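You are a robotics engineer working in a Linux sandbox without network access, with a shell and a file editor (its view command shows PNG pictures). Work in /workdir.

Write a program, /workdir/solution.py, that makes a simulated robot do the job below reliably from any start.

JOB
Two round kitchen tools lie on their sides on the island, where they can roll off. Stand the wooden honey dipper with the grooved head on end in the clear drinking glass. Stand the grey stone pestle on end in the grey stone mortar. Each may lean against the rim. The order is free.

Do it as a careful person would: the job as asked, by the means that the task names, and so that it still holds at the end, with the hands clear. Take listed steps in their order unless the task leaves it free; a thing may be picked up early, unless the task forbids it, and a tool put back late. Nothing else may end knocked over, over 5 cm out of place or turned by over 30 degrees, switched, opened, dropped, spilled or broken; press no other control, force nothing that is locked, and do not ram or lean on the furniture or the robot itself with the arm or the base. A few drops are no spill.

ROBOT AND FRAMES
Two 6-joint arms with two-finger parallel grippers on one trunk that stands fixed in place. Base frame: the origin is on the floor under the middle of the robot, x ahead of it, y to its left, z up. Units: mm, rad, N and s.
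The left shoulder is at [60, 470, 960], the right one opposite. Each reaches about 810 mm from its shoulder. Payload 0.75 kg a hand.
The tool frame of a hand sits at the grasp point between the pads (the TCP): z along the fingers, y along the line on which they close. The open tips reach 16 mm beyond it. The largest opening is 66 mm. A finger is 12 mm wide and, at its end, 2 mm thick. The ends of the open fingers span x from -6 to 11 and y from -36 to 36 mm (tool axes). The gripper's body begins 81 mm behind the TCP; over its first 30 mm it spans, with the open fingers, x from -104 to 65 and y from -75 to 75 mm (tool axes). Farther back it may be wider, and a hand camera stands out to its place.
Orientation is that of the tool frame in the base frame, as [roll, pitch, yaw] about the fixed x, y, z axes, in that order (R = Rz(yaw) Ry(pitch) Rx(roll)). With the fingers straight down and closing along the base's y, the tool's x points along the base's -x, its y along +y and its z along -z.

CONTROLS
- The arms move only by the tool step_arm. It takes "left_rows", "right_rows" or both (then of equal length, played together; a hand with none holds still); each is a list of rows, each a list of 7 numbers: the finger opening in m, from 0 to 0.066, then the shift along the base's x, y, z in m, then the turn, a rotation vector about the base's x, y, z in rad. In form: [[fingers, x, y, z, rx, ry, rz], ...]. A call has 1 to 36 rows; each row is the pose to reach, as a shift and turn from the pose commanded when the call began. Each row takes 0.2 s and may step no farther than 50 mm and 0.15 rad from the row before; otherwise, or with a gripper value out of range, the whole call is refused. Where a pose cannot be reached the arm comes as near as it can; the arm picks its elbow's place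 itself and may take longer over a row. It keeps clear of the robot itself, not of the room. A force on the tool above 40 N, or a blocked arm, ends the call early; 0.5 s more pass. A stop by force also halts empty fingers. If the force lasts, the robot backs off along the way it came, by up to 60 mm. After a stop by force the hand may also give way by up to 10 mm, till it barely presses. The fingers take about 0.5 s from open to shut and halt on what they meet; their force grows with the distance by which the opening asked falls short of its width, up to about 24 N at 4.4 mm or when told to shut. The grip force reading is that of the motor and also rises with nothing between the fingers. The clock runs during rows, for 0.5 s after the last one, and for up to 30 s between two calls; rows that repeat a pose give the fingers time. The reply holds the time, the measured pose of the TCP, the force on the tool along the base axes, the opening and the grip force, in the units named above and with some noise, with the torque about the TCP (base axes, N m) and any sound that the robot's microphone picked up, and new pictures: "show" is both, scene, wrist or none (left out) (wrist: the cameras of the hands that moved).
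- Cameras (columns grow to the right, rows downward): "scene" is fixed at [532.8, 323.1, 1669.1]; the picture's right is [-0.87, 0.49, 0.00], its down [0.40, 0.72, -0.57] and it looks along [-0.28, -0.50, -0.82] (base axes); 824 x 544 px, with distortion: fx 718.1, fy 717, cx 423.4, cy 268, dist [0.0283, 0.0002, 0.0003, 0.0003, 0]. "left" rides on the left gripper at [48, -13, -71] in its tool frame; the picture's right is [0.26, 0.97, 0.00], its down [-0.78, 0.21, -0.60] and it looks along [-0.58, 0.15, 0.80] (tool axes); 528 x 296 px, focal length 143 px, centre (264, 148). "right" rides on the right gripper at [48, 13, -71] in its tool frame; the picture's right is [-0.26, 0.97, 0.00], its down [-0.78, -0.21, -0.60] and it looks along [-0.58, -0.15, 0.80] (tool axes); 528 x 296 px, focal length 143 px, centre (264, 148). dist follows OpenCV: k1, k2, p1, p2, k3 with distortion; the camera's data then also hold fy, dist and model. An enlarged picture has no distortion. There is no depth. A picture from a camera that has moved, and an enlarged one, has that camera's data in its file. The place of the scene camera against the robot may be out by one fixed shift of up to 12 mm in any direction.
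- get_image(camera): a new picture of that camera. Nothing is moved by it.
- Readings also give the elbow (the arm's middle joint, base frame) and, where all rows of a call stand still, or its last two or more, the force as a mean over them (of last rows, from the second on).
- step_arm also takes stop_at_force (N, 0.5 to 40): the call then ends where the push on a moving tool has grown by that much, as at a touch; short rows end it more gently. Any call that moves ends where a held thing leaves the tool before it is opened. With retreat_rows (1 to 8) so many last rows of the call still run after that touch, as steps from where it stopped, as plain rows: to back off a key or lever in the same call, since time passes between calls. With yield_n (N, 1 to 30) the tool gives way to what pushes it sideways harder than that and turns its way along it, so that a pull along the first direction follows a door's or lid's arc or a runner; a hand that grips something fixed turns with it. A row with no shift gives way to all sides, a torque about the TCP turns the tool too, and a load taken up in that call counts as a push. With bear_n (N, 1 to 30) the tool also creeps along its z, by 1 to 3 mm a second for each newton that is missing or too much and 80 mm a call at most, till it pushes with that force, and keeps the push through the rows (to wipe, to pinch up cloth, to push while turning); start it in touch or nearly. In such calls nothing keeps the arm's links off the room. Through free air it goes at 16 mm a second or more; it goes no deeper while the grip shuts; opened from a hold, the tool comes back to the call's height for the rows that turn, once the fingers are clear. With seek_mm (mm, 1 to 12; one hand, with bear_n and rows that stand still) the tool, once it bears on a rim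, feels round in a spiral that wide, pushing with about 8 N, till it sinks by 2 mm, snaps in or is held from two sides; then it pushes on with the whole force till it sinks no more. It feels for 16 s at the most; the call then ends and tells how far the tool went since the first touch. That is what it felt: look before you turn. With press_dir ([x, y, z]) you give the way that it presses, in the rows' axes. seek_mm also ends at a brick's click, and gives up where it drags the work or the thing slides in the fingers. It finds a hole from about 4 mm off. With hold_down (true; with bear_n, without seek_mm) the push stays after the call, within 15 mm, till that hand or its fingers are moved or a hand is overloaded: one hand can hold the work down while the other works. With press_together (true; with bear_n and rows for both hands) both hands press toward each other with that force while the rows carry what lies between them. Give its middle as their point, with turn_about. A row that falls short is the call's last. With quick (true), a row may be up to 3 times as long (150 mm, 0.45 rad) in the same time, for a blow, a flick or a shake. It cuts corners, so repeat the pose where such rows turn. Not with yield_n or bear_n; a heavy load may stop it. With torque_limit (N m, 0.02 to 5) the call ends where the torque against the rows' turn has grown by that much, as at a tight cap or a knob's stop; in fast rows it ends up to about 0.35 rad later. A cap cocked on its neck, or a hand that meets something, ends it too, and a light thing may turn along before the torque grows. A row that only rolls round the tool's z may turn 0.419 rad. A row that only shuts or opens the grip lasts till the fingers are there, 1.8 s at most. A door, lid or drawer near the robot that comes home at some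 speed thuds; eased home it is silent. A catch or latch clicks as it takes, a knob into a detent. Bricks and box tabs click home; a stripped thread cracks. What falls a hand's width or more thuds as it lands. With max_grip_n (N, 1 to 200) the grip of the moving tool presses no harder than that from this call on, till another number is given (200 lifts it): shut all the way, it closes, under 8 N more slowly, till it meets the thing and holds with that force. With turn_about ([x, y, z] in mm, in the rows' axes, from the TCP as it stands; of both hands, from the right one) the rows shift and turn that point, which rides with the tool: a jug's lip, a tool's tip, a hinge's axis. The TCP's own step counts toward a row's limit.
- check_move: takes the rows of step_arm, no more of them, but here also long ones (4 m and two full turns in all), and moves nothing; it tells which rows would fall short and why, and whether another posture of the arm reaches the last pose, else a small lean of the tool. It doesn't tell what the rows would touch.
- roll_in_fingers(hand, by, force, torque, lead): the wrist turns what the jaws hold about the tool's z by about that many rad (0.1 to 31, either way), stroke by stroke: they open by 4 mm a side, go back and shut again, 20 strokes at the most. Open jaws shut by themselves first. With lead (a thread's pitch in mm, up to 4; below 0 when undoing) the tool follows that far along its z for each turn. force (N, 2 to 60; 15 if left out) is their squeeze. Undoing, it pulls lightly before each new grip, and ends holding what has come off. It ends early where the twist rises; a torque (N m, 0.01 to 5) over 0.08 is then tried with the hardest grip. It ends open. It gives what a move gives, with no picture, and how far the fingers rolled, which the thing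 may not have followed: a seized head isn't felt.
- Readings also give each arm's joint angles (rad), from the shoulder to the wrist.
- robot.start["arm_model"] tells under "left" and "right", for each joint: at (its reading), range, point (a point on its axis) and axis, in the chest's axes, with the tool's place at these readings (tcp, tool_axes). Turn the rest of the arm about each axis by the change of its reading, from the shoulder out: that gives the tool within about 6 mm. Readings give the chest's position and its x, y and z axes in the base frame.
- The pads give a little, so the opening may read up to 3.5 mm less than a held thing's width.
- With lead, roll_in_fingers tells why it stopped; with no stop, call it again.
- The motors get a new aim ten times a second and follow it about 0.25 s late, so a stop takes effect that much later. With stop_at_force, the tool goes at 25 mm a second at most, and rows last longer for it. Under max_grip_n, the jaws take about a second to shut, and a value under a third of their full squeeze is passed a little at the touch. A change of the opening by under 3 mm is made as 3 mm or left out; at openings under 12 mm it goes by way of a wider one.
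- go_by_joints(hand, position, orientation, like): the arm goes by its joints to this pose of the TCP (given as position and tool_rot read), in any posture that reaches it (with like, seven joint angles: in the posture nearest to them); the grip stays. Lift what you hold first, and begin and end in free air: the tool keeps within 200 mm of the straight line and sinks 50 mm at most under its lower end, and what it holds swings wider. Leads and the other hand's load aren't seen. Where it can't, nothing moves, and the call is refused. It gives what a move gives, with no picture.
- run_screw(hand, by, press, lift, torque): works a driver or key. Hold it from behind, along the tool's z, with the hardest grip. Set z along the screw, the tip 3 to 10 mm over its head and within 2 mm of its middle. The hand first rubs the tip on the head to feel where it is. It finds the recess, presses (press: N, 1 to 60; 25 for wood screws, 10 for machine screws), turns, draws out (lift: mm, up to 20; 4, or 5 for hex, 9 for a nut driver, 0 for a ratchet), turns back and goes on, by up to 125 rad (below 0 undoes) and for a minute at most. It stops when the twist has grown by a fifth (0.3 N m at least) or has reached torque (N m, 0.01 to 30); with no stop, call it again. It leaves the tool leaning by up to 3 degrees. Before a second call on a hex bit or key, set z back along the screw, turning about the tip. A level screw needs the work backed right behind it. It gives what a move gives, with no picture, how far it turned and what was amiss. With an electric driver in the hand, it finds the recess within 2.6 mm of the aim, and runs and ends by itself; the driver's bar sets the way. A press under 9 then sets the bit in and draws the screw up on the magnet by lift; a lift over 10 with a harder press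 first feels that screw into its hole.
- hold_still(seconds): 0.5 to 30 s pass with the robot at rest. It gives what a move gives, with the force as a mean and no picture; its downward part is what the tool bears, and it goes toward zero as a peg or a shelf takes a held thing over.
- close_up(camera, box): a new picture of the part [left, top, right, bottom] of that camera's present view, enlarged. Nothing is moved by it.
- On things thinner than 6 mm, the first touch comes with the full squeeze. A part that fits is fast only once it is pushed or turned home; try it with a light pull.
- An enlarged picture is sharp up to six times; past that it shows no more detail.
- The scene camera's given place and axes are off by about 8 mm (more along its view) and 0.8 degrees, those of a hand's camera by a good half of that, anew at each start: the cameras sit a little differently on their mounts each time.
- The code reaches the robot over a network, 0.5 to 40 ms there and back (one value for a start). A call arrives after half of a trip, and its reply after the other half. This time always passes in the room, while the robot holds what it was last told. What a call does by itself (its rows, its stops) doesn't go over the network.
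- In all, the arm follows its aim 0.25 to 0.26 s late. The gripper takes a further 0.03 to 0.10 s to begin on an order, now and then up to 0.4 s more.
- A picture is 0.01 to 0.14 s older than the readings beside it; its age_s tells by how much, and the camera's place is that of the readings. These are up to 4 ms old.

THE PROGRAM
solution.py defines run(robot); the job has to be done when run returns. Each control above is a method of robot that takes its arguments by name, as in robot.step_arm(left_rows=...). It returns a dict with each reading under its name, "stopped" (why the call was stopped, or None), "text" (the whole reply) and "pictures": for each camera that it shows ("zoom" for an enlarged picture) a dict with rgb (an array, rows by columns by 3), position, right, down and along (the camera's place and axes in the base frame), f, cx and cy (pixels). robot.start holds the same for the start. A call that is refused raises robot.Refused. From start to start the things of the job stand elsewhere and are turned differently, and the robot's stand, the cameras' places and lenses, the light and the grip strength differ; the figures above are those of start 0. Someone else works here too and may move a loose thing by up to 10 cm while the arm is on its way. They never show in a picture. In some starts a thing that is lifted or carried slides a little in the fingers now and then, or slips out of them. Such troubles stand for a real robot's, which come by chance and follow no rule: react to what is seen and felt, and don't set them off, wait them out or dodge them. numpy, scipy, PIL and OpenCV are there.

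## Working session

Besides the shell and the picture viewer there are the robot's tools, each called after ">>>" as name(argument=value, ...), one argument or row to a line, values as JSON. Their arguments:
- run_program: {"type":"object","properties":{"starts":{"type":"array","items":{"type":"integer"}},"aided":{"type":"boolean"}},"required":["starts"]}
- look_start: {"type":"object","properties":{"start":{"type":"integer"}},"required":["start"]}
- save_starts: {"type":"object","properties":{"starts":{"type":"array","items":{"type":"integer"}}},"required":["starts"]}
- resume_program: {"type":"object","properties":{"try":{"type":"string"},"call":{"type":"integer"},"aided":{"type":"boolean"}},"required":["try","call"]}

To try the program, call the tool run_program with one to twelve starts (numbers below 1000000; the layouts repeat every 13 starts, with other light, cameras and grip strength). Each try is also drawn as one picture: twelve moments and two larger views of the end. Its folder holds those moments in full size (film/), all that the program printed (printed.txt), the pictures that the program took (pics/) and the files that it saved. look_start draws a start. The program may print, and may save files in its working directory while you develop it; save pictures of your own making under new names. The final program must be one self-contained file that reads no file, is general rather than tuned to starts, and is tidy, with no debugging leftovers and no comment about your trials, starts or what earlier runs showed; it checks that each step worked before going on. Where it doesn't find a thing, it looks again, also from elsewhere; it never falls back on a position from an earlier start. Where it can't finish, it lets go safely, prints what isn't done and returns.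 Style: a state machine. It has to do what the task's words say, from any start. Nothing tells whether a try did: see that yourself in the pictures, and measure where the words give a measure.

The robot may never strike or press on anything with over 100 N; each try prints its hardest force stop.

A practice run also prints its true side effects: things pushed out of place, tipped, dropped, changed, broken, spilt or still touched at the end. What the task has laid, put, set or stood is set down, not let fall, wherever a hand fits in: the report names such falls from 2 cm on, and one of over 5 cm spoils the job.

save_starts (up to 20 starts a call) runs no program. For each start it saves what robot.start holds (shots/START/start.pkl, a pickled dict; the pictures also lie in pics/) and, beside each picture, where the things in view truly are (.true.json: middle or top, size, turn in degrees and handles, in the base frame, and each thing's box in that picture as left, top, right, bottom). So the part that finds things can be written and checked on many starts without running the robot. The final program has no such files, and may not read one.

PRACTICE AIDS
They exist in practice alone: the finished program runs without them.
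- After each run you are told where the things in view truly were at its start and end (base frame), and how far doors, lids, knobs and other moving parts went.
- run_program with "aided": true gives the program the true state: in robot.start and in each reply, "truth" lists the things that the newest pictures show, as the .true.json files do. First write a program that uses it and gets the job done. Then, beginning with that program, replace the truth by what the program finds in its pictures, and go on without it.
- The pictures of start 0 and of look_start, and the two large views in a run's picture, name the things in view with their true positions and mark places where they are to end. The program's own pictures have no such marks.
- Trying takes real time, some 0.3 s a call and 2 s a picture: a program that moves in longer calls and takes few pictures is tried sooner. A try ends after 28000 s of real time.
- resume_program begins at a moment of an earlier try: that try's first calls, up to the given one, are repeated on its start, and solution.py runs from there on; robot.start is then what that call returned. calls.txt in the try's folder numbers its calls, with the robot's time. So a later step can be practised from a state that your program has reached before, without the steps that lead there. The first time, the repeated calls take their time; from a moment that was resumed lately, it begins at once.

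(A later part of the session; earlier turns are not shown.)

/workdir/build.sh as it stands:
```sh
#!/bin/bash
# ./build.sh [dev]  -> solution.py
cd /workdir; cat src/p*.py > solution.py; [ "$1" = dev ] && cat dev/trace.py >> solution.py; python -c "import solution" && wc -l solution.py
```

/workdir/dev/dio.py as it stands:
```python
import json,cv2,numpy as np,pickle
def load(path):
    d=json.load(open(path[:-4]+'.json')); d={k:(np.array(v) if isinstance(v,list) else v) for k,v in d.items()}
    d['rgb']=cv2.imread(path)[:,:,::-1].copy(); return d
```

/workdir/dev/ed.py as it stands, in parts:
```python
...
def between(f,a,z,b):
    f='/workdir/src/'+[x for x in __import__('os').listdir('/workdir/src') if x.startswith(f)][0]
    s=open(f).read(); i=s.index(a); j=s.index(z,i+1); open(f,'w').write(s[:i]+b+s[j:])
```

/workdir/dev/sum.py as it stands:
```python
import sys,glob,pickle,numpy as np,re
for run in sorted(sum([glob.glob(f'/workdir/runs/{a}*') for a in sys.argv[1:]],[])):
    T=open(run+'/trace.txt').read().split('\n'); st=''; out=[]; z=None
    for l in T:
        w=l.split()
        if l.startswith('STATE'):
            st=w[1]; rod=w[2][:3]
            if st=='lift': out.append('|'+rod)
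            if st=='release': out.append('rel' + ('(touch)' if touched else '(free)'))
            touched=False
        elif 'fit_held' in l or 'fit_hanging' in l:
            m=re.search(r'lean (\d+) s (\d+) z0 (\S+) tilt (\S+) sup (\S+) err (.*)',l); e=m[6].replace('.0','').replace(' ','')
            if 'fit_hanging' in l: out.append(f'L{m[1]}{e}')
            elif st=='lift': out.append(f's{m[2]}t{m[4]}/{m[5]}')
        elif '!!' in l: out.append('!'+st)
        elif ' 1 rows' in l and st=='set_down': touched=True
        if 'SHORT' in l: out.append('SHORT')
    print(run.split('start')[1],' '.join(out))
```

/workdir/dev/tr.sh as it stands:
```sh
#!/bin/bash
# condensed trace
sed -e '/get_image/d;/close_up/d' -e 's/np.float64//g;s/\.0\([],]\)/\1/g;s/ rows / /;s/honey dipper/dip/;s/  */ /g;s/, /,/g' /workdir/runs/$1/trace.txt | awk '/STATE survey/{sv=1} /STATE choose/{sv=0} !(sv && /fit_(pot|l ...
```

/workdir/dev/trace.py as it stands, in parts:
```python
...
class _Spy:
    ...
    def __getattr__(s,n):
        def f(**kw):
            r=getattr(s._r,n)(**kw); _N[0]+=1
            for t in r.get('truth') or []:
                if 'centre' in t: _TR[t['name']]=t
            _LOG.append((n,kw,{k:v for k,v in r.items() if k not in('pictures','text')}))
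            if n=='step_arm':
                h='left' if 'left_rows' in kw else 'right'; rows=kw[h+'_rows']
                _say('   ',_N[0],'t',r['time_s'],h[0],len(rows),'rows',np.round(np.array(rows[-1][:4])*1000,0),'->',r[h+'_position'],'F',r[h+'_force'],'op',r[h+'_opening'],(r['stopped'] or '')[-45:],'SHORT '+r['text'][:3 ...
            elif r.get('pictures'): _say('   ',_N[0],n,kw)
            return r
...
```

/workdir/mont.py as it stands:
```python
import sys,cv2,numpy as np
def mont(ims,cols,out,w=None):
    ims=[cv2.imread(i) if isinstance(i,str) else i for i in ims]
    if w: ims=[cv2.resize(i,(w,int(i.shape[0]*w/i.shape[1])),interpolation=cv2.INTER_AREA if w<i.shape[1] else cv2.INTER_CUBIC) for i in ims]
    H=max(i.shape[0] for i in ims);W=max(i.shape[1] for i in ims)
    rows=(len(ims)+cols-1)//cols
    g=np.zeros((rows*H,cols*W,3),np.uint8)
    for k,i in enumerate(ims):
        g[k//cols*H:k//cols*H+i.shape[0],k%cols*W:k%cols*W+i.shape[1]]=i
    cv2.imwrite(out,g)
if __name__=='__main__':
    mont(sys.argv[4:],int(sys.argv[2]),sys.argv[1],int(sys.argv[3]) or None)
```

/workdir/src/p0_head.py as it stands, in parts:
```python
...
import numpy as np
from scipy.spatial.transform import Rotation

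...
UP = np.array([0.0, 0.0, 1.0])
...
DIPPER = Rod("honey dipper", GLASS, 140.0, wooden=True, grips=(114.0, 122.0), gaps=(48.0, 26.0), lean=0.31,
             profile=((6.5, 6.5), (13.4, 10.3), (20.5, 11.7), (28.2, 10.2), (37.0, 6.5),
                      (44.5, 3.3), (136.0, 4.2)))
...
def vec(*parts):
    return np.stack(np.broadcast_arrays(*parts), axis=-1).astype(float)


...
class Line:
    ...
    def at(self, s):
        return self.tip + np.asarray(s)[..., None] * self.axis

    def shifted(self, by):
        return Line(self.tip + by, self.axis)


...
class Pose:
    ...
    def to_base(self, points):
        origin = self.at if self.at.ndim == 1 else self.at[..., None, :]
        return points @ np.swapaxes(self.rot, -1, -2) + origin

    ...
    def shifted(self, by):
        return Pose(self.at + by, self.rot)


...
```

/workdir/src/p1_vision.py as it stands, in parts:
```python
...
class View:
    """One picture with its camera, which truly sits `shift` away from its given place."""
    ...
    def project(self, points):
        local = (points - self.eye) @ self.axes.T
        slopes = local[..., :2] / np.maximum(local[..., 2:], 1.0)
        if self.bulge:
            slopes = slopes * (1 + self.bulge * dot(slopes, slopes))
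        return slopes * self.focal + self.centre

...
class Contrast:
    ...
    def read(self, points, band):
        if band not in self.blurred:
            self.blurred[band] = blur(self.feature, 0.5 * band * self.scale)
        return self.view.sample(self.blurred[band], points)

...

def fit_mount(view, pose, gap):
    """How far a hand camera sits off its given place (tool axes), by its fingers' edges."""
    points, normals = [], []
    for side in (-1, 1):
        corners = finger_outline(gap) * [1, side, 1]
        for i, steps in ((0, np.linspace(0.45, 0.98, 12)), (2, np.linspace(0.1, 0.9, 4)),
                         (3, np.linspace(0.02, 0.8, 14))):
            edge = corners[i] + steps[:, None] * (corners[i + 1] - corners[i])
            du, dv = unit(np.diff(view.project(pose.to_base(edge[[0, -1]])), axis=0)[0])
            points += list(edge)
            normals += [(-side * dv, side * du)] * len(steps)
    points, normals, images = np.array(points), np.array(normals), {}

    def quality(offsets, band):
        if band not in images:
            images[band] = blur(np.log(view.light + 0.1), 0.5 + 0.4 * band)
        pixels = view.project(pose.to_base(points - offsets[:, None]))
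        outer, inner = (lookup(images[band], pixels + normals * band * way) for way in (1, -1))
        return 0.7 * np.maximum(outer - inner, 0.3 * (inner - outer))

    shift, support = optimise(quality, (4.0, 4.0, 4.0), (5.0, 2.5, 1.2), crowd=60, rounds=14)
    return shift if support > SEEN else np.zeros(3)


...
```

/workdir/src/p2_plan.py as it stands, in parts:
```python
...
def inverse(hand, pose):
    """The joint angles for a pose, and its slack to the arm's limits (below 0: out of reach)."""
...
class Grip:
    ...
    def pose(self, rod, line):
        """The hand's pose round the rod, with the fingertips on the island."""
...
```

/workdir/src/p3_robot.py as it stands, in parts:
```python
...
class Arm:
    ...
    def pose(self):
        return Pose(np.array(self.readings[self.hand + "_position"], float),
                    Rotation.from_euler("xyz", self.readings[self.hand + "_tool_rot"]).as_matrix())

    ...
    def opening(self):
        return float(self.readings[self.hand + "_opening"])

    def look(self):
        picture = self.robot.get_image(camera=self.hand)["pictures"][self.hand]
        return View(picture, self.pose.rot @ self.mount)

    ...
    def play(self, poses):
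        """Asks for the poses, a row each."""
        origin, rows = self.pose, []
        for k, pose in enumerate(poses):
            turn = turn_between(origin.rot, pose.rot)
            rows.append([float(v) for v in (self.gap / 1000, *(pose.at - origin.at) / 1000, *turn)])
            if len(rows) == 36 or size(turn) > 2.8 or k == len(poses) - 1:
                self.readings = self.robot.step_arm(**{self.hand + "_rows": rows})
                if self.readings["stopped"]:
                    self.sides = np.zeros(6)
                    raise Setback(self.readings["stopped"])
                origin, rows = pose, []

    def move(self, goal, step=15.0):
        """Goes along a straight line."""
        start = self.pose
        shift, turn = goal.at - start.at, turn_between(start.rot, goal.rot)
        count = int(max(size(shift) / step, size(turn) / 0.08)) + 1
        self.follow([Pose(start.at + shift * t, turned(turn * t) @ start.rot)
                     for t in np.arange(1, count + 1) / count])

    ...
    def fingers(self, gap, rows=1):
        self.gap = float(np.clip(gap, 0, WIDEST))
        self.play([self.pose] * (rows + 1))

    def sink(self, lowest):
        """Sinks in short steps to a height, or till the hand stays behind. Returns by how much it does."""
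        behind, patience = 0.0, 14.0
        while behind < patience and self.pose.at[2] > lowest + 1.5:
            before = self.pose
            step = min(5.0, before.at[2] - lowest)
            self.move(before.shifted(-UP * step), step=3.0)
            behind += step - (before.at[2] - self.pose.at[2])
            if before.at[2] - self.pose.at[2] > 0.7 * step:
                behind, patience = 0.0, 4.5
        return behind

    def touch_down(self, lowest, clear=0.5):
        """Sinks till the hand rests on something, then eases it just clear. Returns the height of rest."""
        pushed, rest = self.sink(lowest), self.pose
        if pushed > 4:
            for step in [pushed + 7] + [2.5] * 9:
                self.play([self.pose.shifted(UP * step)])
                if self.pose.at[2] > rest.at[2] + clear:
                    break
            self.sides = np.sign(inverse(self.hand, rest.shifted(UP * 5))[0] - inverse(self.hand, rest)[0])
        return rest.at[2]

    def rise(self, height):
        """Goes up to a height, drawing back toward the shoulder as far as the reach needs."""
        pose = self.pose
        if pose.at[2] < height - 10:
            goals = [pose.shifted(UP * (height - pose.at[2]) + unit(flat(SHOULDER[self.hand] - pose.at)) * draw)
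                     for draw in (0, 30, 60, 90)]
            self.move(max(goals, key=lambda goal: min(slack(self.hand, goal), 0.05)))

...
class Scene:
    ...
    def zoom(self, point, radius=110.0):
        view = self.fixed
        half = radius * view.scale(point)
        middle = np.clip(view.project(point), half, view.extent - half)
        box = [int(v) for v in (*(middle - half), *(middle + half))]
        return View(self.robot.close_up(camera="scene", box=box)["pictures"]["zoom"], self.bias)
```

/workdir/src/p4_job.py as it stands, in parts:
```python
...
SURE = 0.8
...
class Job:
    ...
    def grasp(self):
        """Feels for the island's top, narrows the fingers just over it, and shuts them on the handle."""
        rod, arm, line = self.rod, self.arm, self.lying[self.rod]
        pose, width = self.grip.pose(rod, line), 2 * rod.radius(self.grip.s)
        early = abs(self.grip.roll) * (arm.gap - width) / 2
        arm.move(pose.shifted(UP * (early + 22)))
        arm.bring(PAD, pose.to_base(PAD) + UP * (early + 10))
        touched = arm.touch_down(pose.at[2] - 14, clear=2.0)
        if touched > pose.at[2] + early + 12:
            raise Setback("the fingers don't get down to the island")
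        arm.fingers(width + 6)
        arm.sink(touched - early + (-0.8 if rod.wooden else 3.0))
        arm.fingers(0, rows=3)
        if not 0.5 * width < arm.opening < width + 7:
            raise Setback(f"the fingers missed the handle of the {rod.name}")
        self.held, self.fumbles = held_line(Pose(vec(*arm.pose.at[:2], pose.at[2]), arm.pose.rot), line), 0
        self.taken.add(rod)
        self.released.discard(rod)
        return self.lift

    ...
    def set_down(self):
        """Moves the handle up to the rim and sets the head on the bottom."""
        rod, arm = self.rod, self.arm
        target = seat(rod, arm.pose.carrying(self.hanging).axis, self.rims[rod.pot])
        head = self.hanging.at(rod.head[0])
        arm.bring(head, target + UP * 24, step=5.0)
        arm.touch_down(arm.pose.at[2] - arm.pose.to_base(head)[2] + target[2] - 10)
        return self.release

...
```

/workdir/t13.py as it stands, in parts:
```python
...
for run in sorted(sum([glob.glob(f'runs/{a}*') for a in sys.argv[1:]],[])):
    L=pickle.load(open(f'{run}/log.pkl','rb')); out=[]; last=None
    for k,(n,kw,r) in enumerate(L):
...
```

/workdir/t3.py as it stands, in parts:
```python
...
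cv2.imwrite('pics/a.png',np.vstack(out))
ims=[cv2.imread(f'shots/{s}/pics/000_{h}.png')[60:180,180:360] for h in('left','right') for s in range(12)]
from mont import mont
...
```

View /workdir/runs/013_start24/film.png

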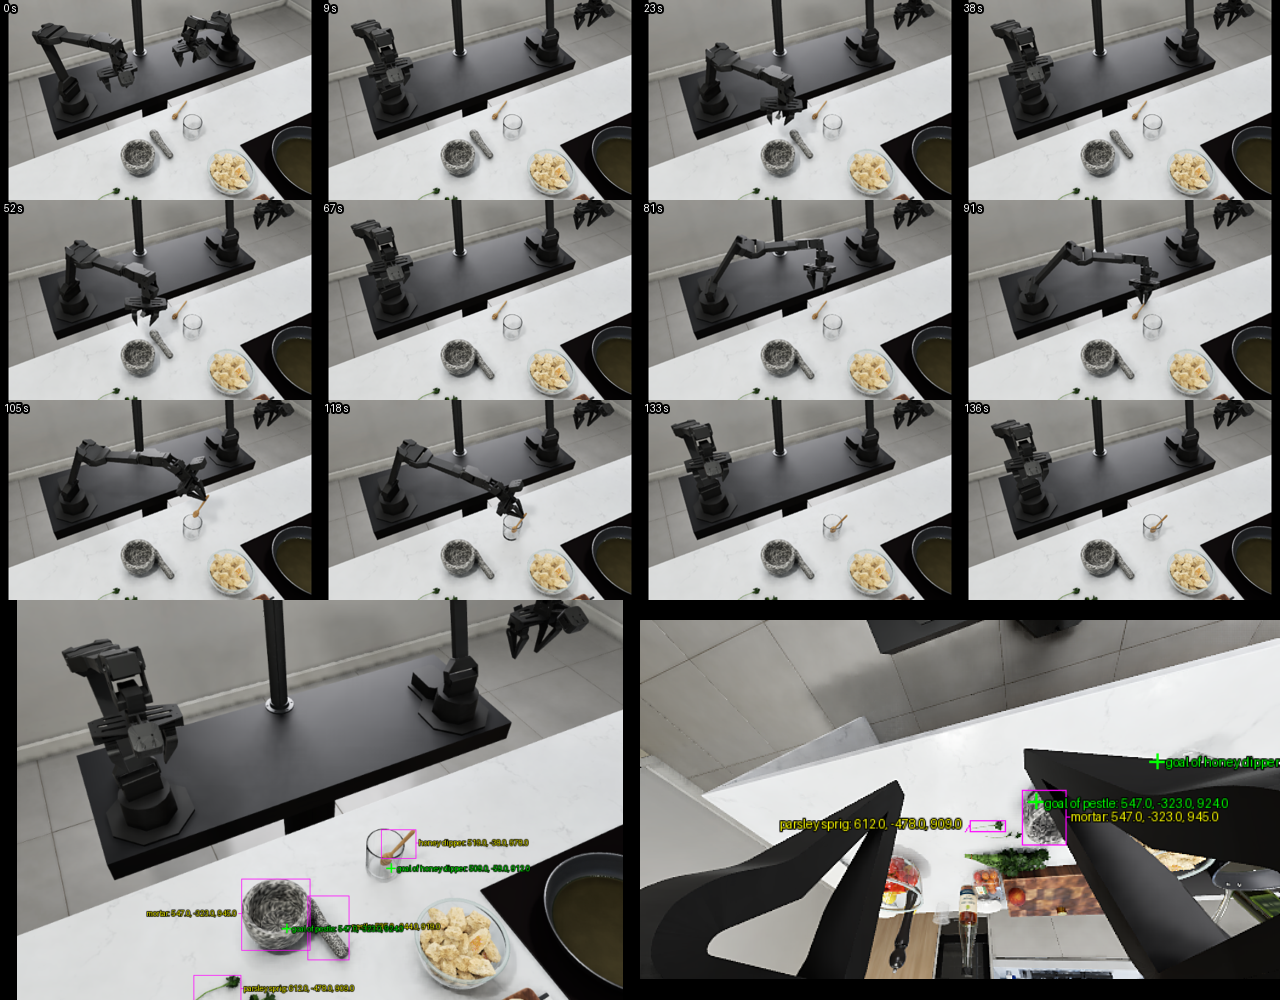

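```bash
cd /workdir; python - <<'E'
import sys; sys.path.insert(0,'dev'); from ed import *
between('p3','    def sink','    def rise','''    def sink(self, lowest):
        """Sinks in short steps to a height, or till the hand stays put. Returns its lag at the end."""
        lags, patience = [0.0], 3
        while patience and sum(lags) < 32 and self.pose.at[2] > lowest + 1.5:
            before = self.pose
            step = min(5.0, before.at[2] - lowest)
            self.move(before.shifted(-UP * step), step=3.0)
            lags.append(step - (before.at[2] - self.pose.at[2]))
            patience = 1 if lags[-1] < 0.72 * step else patience - 1
        return sum(lags[-2:])

    def touch_down(self, lowest):
        """Sinks till the hand rests on something, and takes the push off again."""
        lag = self.sink(lowest)
        if lag > 3:
            self.play([self.pose.shifted(UP * lag)])

    def ease_up(self, by):
        """Raises a resting hand a little, feeling its way across the joints' dead band."""
        rest = self.pose
        for step in [7.0] + [2.5] * 9:
            self.play([self.pose.shifted(UP * step)])
            if self.pose.at[2] > rest.at[2] + by:
                break
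        self.sides = np.sign(inverse(self.hand, rest.shifted(UP * 5))[0] - inverse(self.hand, rest)[0])

''')
sub('p4','''        touched = arm.touch_down(pose.at[2] - 14, clear=2.0)
''','''        arm.touch_down(pose.at[2] - 14)
        touched = arm.pose.at[2]
''')
sub('p4','''        arm.fingers(width + 6)
''','''        arm.ease_up(1.8)
        arm.fingers(width + 6)
''')
sub('p4','target[2] - 10)','target[2] - 16)')
E
./build.sh dev; sed -i "s/elif ' 1 rows' in l and st=='set_down': touched=True/elif ' 1 rows' in l and st=='set_down': touched=True/" dev/sum.py;  dev/tr.sh 013_start21 125 | awk '/STATE approach dip/{p=1} /STATE survey/{p=0} p' | grep "fit\|STATE" | head -32
```

```text
1390 solution.py
STATE approach dip Grip(hand='right',side=1,s=122,tilt=0.34,gap=48,roll=(0.0),skew=(0.0),draw=(35.0)) bias [1,11,0]
 fit 26 fit_lying dip [359,47,908] yaw 114 lean 94 sup 0.93 err [2,3,-4]
STATE aim dip bias [-1,10,0]
 fit 27 fit_lying dip [357,49,908] yaw 114 lean 94 sup 0.92 err [0,5,-4]
STATE grasp dip bias [-4,13,0]
STATE lift dip bias [-4,13,0]
 fit 28 fit_held dip [395,24,1002] yaw 114 lean 93 s 127 z0 12 tilt 17 sup 0.72 err [-3,7,-9]
STATE carry dip bias [-4,13,0]
STATE line_up dip bias [-4,13,0]
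 fit 29 fit_held dip [449,189,1093] yaw 80 lean 16 s 128 z0 10 tilt 16 sup 0.79 err [-4,6,-11]
 fit 30 fit_pot glass [455,203,992] sup 0.95 err [-1,0]
 fit 31 fit_hanging dip [444,201,1095] yaw 80 lean 17 s 129 z0 19 tilt 18 sup 0.94 err [-9,18,-9]
STATE lower dip bias [-4,13,0]
 fit 32 fit_held dip [460,176,1013] yaw 78 lean 16 s 127 z0 11 tilt 17 sup 0.82 err [-5,7,-13]
 fit 33 fit_pot glass [455,204,992] sup 0.8 err [-1,1]
 fit 34 fit_hanging dip [454,190,1014] yaw 75 lean 18 s 130 z0 21 tilt 18 sup 0.95 err [-11,21,-12]
STATE set_down dip bias [-4,13,0]
STATE release dip bias [-4,13,0]
```

>>> run_program(
  starts=[27,40,53,22],
  aided=true,
)

```text
start 27: the program ran to its end; ended at 147 s after 100 calls; force stops 0; side effects: none; picture: runs/014_start27/film.png
truly, at the start (base frame, mm): honey dipper middle [312.0, 85.0, 912.0], turned -65.0 degrees; pestle middle [316.0, -134.0, 919.0], turned 82.0 degrees; mortar top [514.0, -23.0, 924.0], turned -30.0 degrees; tumbler middle [465.0, 162.0, 946.0], turned -35.0 degrees; mortar middle [514.0, -23.0, 945.0], turned -30.0 degrees; piece of bread middle [649.0, -5.0, 980.0]; piece of bread middle [664.0, 26.0, 974.0]; piece of bread middle [687.0, 1.0, 981.0]; piece of bread middle [691.0, 58.0, 977.0]; piece of bread middle [683.0, 51.0, 956.0]; piece of bread middle [702.0, -45.0, 968.0]
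truly, at the end (base frame, mm): honey dipper middle [476.0, 141.0, 978.0], turned 121.0 degrees; pestle middle [475.0, -28.0, 993.0], turned -3.0 degrees; mortar top [514.0, -23.0, 924.0], turned -30.0 degrees; parsley sprig middle [562.0, -428.0, 909.0], turned 94.0 degrees; tumbler middle [465.0, 162.0, 946.0], turned -35.0 degrees
The pestle stands in the mortar.
The honey dipper stands in the glass.
{'pes': 19, 'hon': 22} cpu 19

start 40: the program ran to its end; ended at 151 s after 103 calls; force stops 0; side effects: none; picture: runs/014_start40/film.png
truly, at the start (base frame, mm): honey dipper middle [312.0, 85.0, 912.0], turned -65.0 degrees; pestle middle [316.0, -134.0, 919.0], turned 82.0 degrees; mortar top [514.0, -23.0, 924.0], turned -30.0 degrees; tumbler middle [465.0, 162.0, 946.0], turned -35.0 degrees; mortar middle [514.0, -23.0, 945.0], turned -30.0 degrees; piece of bread middle [649.0, -6.0, 980.0]; piece of bread middle [655.0, 34.0, 950.0]; piece of bread middle [664.0, 26.0, 974.0]; piece of bread middle [649.0, 9.0, 950.0]; piece of bread middle [691.0, 58.0, 977.0]; piece of bread middle [683.0, 51.0, 956.0]; piece of bread middle [687.0, 1.0, 981.0]; piece of bread middle [659.0, -35.0, 953.0]; piece of bread middle [673.0, -25.0, 968.0]; piece of bread middle [664.0, -42.0, 971.0]; piece of bread middle [709.0, 46.0, 961.0]
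truly, at the end (base frame, mm): honey dipper middle [476.0, 140.0, 979.0], turned 121.0 degrees; pestle middle [534.0, 6.0, 995.0], turned -119.0 degrees; mortar top [514.0, -23.0, 924.0], turned -30.0 degrees; parsley sprig middle [562.0, -428.0, 909.0], turned 94.0 degrees; tumbler middle [465.0, 162.0, 946.0], turned -35.0 degrees
The pestle stands in the mortar.
The honey dipper stands in the glass.
{'pes': 43, 'hon': 20} cpu 19

start 53: the program ran to its end; ended at 154 s after 102 calls; force stops 0; side effects: none; picture: runs/014_start53/film.png
truly, at the start (base frame, mm): honey dipper middle [312.0, 85.0, 912.0], turned -65.0 degrees; pestle middle [316.0, -134.0, 919.0], turned 82.0 degrees; mortar top [514.0, -23.0, 924.0], turned -30.0 degrees; tumbler middle [465.0, 162.0, 946.0], turned -35.0 degrees; mortar middle [514.0, -23.0, 945.0], turned -30.0 degrees; piece of bread middle [649.0, -6.0, 980.0]; piece of bread middle [664.0, 26.0, 974.0]; piece of bread middle [687.0, 1.0, 981.0]
truly, at the end (base frame, mm): honey dipper middle [482.0, 145.0, 979.0], turned 118.0 degrees; pestle middle [478.0, -41.0, 994.0], turned 35.0 degrees; mortar top [514.0, -23.0, 924.0], turned -30.0 degrees; parsley sprig middle [562.0, -428.0, 909.0], turned 94.0 degrees; tumbler middle [465.0, 162.0, 946.0], turned -35.0 degrees; parsley sprig middle [612.0, -385.0, 909.0], turned 86.0 degrees
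The pestle stands in the mortar.
The honey dipper stands in the glass.
{'pes': 29, 'hon': 18} cpu 20

start 22: the program ran to its end; ended at 152 s after 99 calls; force stops 0; side effects: tumbler was pushed out of place; picture: runs/014_start22/film.png
truly, at the start (base frame, mm): honey dipper middle [406.0, -46.0, 912.0], turned -124.0 degrees; tumbler top [542.0, 172.0, 912.0], turned 173.0 degrees; pestle middle [409.0, -324.0, 919.0], turned -15.0 degrees; mortar top [556.0, -72.0, 924.0], turned -152.0 degrees; mortar middle [556.0, -72.0, 945.0], turned -152.0 degrees; tumbler middle [542.0, 172.0, 946.0], turned 173.0 degrees; piece of bread middle [699.0, -74.0, 961.0]; piece of bread middle [699.0, -55.0, 980.0]; piece of bread middle [714.0, -92.0, 971.0]; piece of bread middle [705.0, -53.0, 961.0]
truly, at the end (base frame, mm): honey dipper middle [643.0, 100.0, 910.0], turned 170.0 degrees; pestle middle [516.0, -76.0, 994.0], turned -5.0 degrees; mortar top [556.0, -72.0, 924.0], turned -152.0 degrees; tumbler middle [501.0, 226.0, 946.0], turned 111.0 degrees; parsley sprig middle [612.0, -478.0, 909.0], turned 94.0 degrees
The pestle stands in the mortar.
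NOT DONE: the honey dipper is not seen standing in the glass (no room or reach to take it).
{'pes': 22} cpu 23
```

```bash
cd /workdir; python dev/sum.py 014; dev/tr.sh 014_start22 135 | awk '/STATE approach dip/{p=1} p' | awk '/STATE grasp/{q=1} /STATE lift/{q=0} !q' | head -56; R=runs/014_start22; python mont.py m.png 3 460 $(ls $R/fit*hanging* | tail -2) $(ls $R/fit*held* | tail -2) $R/film/*1[01]*
```

```text
22 |pes s111t38/0.88 L26[-15,-1,-9] L14[-7,-1,-12] rel(touch) |hon s122t6/0.71 L20[-7,59,-48] L19[-4,48,-44] L17[-2,46,-42] rel(free)
27 |pes s107t25/0.85 L20[-6,-2,-9] L12[-0,-2,-9] rel(touch) |hon s127t14/0.91 L22[2,-11,0] L21[-1,-9,1] rel(touch)
40 |pes s105t9/0.91 L23[8,4,5] L24[6,3,6] rel(touch) |hon s130t13/0.91 L21[6,-4,2] L21[4,-4,2] rel(touch)
53 |pes s106t29/0.93 L17[3,9,-2] L23[3,9,-1] L25[3,7,1] rel(touch) |hon s129t15/0.9 L20[1,4,-2] L22[1,1,-2] rel(touch)
STATE approach dip Grip(hand='left',side=1,s=122,tilt=0.17,gap=48,roll=(0.3),skew=(0.0),draw=(35.0)) bias [-6,3,0]
 54 t 93.6 l 28 [48,118,-427,-172] -> [392.9,28.8,1001] F [-10,14.8,-3.7] op 47.9 
 fit 24 fit_lying dip [402,-34,908] yaw -128 lean 94 sup 0.93 err [-4,12,-4]
STATE aim dip bias [8,15,0]
 56 t 95.7 l 6 [48,44,-14,-49] -> [434.6,14.1,951.2] F [-14.1,15.1,-2.1] op 47.9 
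 fit 25 fit_lying dip [414,-21,908] yaw -127 lean 94 sup 0.63 err [-33,-34,-4]
STATE lift dip bias [18,29,0]
 69 t 109.2 l 3 [0,2,-2,38] -> [442,31.2,918.2] F [8.7,-6.8,-1.1] op 6.3 
 70 t 111.9 l 11 [0,41,25,79] -> [484.2,53.8,1012.4] F [-21.8,17.9,-9.6] op 6.3 
 fit 26 fit_held dip [452,9,1005] yaw -128 lean 94 s 122 z0 11 tilt 6 sup 0.71 err [-26,-35,-4]
STATE carry dip bias [18,29,0]
 72 t 119.2 l 32 [0,88,134,140] -> [573.6,187.2,1157.3] F [0.8,-1.7,5.8] op 6.3 
STATE line_up dip bias [18,29,0]
 fit 27 fit_held dip [566,190,1106] yaw 164 lean 19 s 118 z0 9 tilt 6 sup 0.66 err [-10,2,-45]
 fit 28 fit_pot glass [552,194,992] sup 0.95 err [10,22]
 fit 29 fit_hanging dip [569,247,1103] yaw 150 lean 20 s 129 z0 -1 tilt 5 sup 0.79 err [-7,59,-48]
 75 t 122.3 l 8 [0,-17,-74,-5] -> [556.1,114.1,1145] F [-9,13.4,-3.4] op 6.3 
 fit 30 fit_held dip [557,122,1096] yaw 132 lean 15 s 116 z0 10 tilt 6 sup 0.68 err [-3,6,-40]
 fit 31 fit_pot glass [552,193,992] sup 0.89 err [10,21]
 fit 32 fit_hanging dip [556,164,1092] yaw 127 lean 19 s 130 z0 4 tilt 3 sup 0.82 err [-4,48,-44]
STATE lower dip bias [18,29,0]
 78 t 124.5 l 3 [0,2,23,6] -> [562.5,130,1134.6] F [12.5,-13.8,2] op 6.3 
 79 t 126.2 l 6 [0,3,-3,-54] -> [561.5,133.7,1103] F [1.4,-0.7,5.2] op 6.3 
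 80 t 128.2 l 7 [0,-2,-6,-41] -> [560.3,128.4,1072.6] F [3.9,-3.7,10] op 6.3 
 fit 33 fit_held dip [562,136,1024] yaw 127 lean 13 s 116 z0 9 tilt 6 sup 0.68 err [-1,5,-37]
 fit 34 fit_pot glass [552,193,992] sup 0.81 err [10,21]
 fit 35 fit_hanging dip [561,177,1019] yaw 129 lean 17 s 129 z0 4 tilt 3 sup 0.84 err [-2,46,-42]
STATE set_down dip bias [18,29,0]
 83 t 130.9 l 6 [0,11,-4,-14] -> [570.1,125.8,1069.7] F [-3.9,6.9,12.7] op 6.3 
 84 t 132.3 l 4 [0,-6,-4,-18] -> [569.2,125.5,1069.4] F [7.3,-1.5,18.7] op 6.6 
 85 t 133.6 l 4 [0,-5,-2,-13] -> [562.5,120.8,1062.1] F [8.7,-3.2,24.6] op 6.3 
 86 t 134.8 l 3 [0,0,0,-5] -> [561.1,117.5,1057.1] F [6.6,-3.3,23.9] op 5.9 
 87 t 136.1 l 3 [0,0,0,-5] -> [559.5,118.4,1007.5] F [1.6,-0.6,5.5] op 5.9 
STATE release dip bias [18,29,0]
 88 t 137.5 l 3 [11,0,0,0] -> [559.3,118.2,1005.7] F [0.1,1.2,2.9] op 10.9 
 89 t 138.6 l 2 [24,0,0,0] -> [558.8,117.8,1005.4] F [0.4,1.1,4.4] op 24.1 
 90 t 141.0 l 9 [24,-63,14,53] -> [499,128.9,1042.3] F [11.5,-11,-3.7] op 24.1 
 91 t 142.5 l 5 [24,1,-1,61] -> [499.4,126.8,1098.5] F [1.5,-0.1,-7.4] op 24.1 
STATE survey dip bias [18,29,0]
 92 t 149.1 l 30 [66,-219,324,72] -> [281.9,454.7,1189.2] F [1.1,-1.6,-8.2] op 65.7 
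 fit 39 fit_standing pestle [528,-54,996] yaw 1 lean 23 sup 0.95 err [12,22,2]
 fit 40 fit_standing dip [507,247,981] yaw 42 lean 3 sup 0.0 err [-136,147,71]
 fit 41 fit_lying dip [651,120,908] yaw 165 lean 94 sup 0.86 err [8,20,-2]
STATE choose dip bias [18,29,0]
```

View /workdir/m.png

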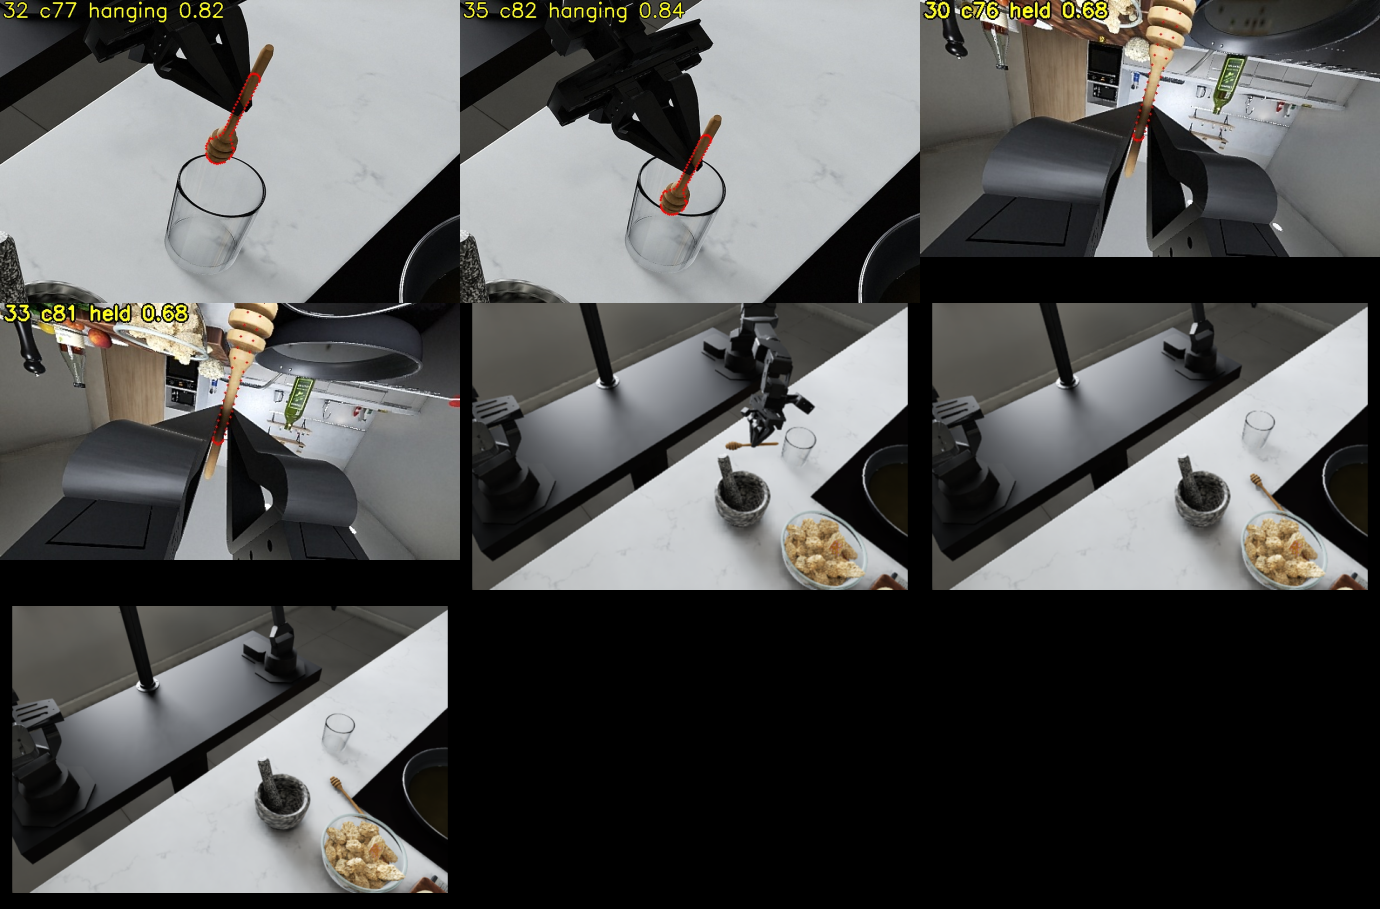

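```bash
cd /workdir
cat > dev/cases.py <<'E'
"""held/hanging cases from dev runs"""
import sys,glob,re,pickle,numpy as np; sys.path.insert(0,'/workdir/dev')
from dio import *
def cases(G,kind,*prefix):
    for run in sorted(sum([glob.glob(f'/workdir/runs/{a}*') for a in prefix],[])):
        L=pickle.load(open(run+'/log.pkl','rb')); files=sorted(f for f in glob.glob(run+'/pics/*.png') if '000_' not in f)
        shots=[k for k,(n,kw,r) in enumerate(L) if n in('get_image','close_up')]
        if len(files)!=len(shots): print('skip',run,len(files),len(shots)); continue
        file=dict(zip(shots,files)); mounts={}; TR={}; truth={}
        for k,(n,kw,r) in enumerate(L):
            for t in r.get('truth') or []:
                if 'centre' in t: TR[t['name']]=np.array(t['centre'])
            truth[k]=dict(TR)
        call=0; st=''; bias=0
        for l in open(run+'/trace.txt'):
            w=l.split()
            if l.startswith('STATE'): st=w[1]; bias=np.array(eval(l[l.rindex('bias')+4:]))
            elif w and w[0].isdigit(): call=int(w[0])-1
            elif kind in l:
                rod=G['DIPPER'] if 'honey' in l else G['PESTLE']
                n,kw,r=[x for x in L[:call] if x[0]=='step_arm'][-1]; h='left' if 'left_rows' in kw else 'right'
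                pose=G['Pose'](np.array(r[h+'_position']),G['Rotation'].from_euler('xyz',r[h+'_tool_rot']).as_matrix())
                if h not in mounts:
                    S=pickle.load(open(f'/workdir/shots/{run.split("start")[1]}/start.pkl','rb'))
                    P0=G['Pose'](np.array(S[h+'_position']),G['Rotation'].from_euler('xyz',S[h+'_tool_rot']).as_matrix())
                    mounts[h]=G['fit_mount'](G['View'](load(run+f'/pics/000_{h}.png')),P0,S[h+'_opening'])
                yield dict(run=run[14:],state=st,rod=rod,hand=h,pose=pose,gap=r[h+'_opening'],file=file[call],mount=mounts[h],bias=bias,line=l,truth=truth[call])
E
cat > t15.py <<'E'
import sys; sys.path.insert(0,'dev')
from cases import *; from mont import mont
exec(''.join(open(f).read() for f in sorted(glob.glob('src/p[012]*.py'))))
C=[c for c in cases(globals(),'fit_held','010','011','012','013','014') if c['rod'] is DIPPER]
pickle.dump([{k:(v if k not in('rod','pose') else (v.at,v.rot) if k=='pose' else v.name) for k,v in c.items()} for c in C],open('/tmp/dip.pkl','wb'))
ims=[]
for c in C:
    if c['state']=='line_up' and len(ims)<40 and (not ims or last!=c['run']):
        last=c['run']; v=View(load(c['file']),c['pose'].rot@c['mount']); u=v.project(c['pose'].to_base(vec(0,0,11))).astype(int)
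        ims.append(np.ascontiguousarray(v.rgb.astype(np.uint8)[u[1]-50:u[1]+60,u[0]-30:u[0]+30,::-1]))
mont(ims,13,'m.png',110); print(len(C))
E
python t15.py
```

```text
86
```

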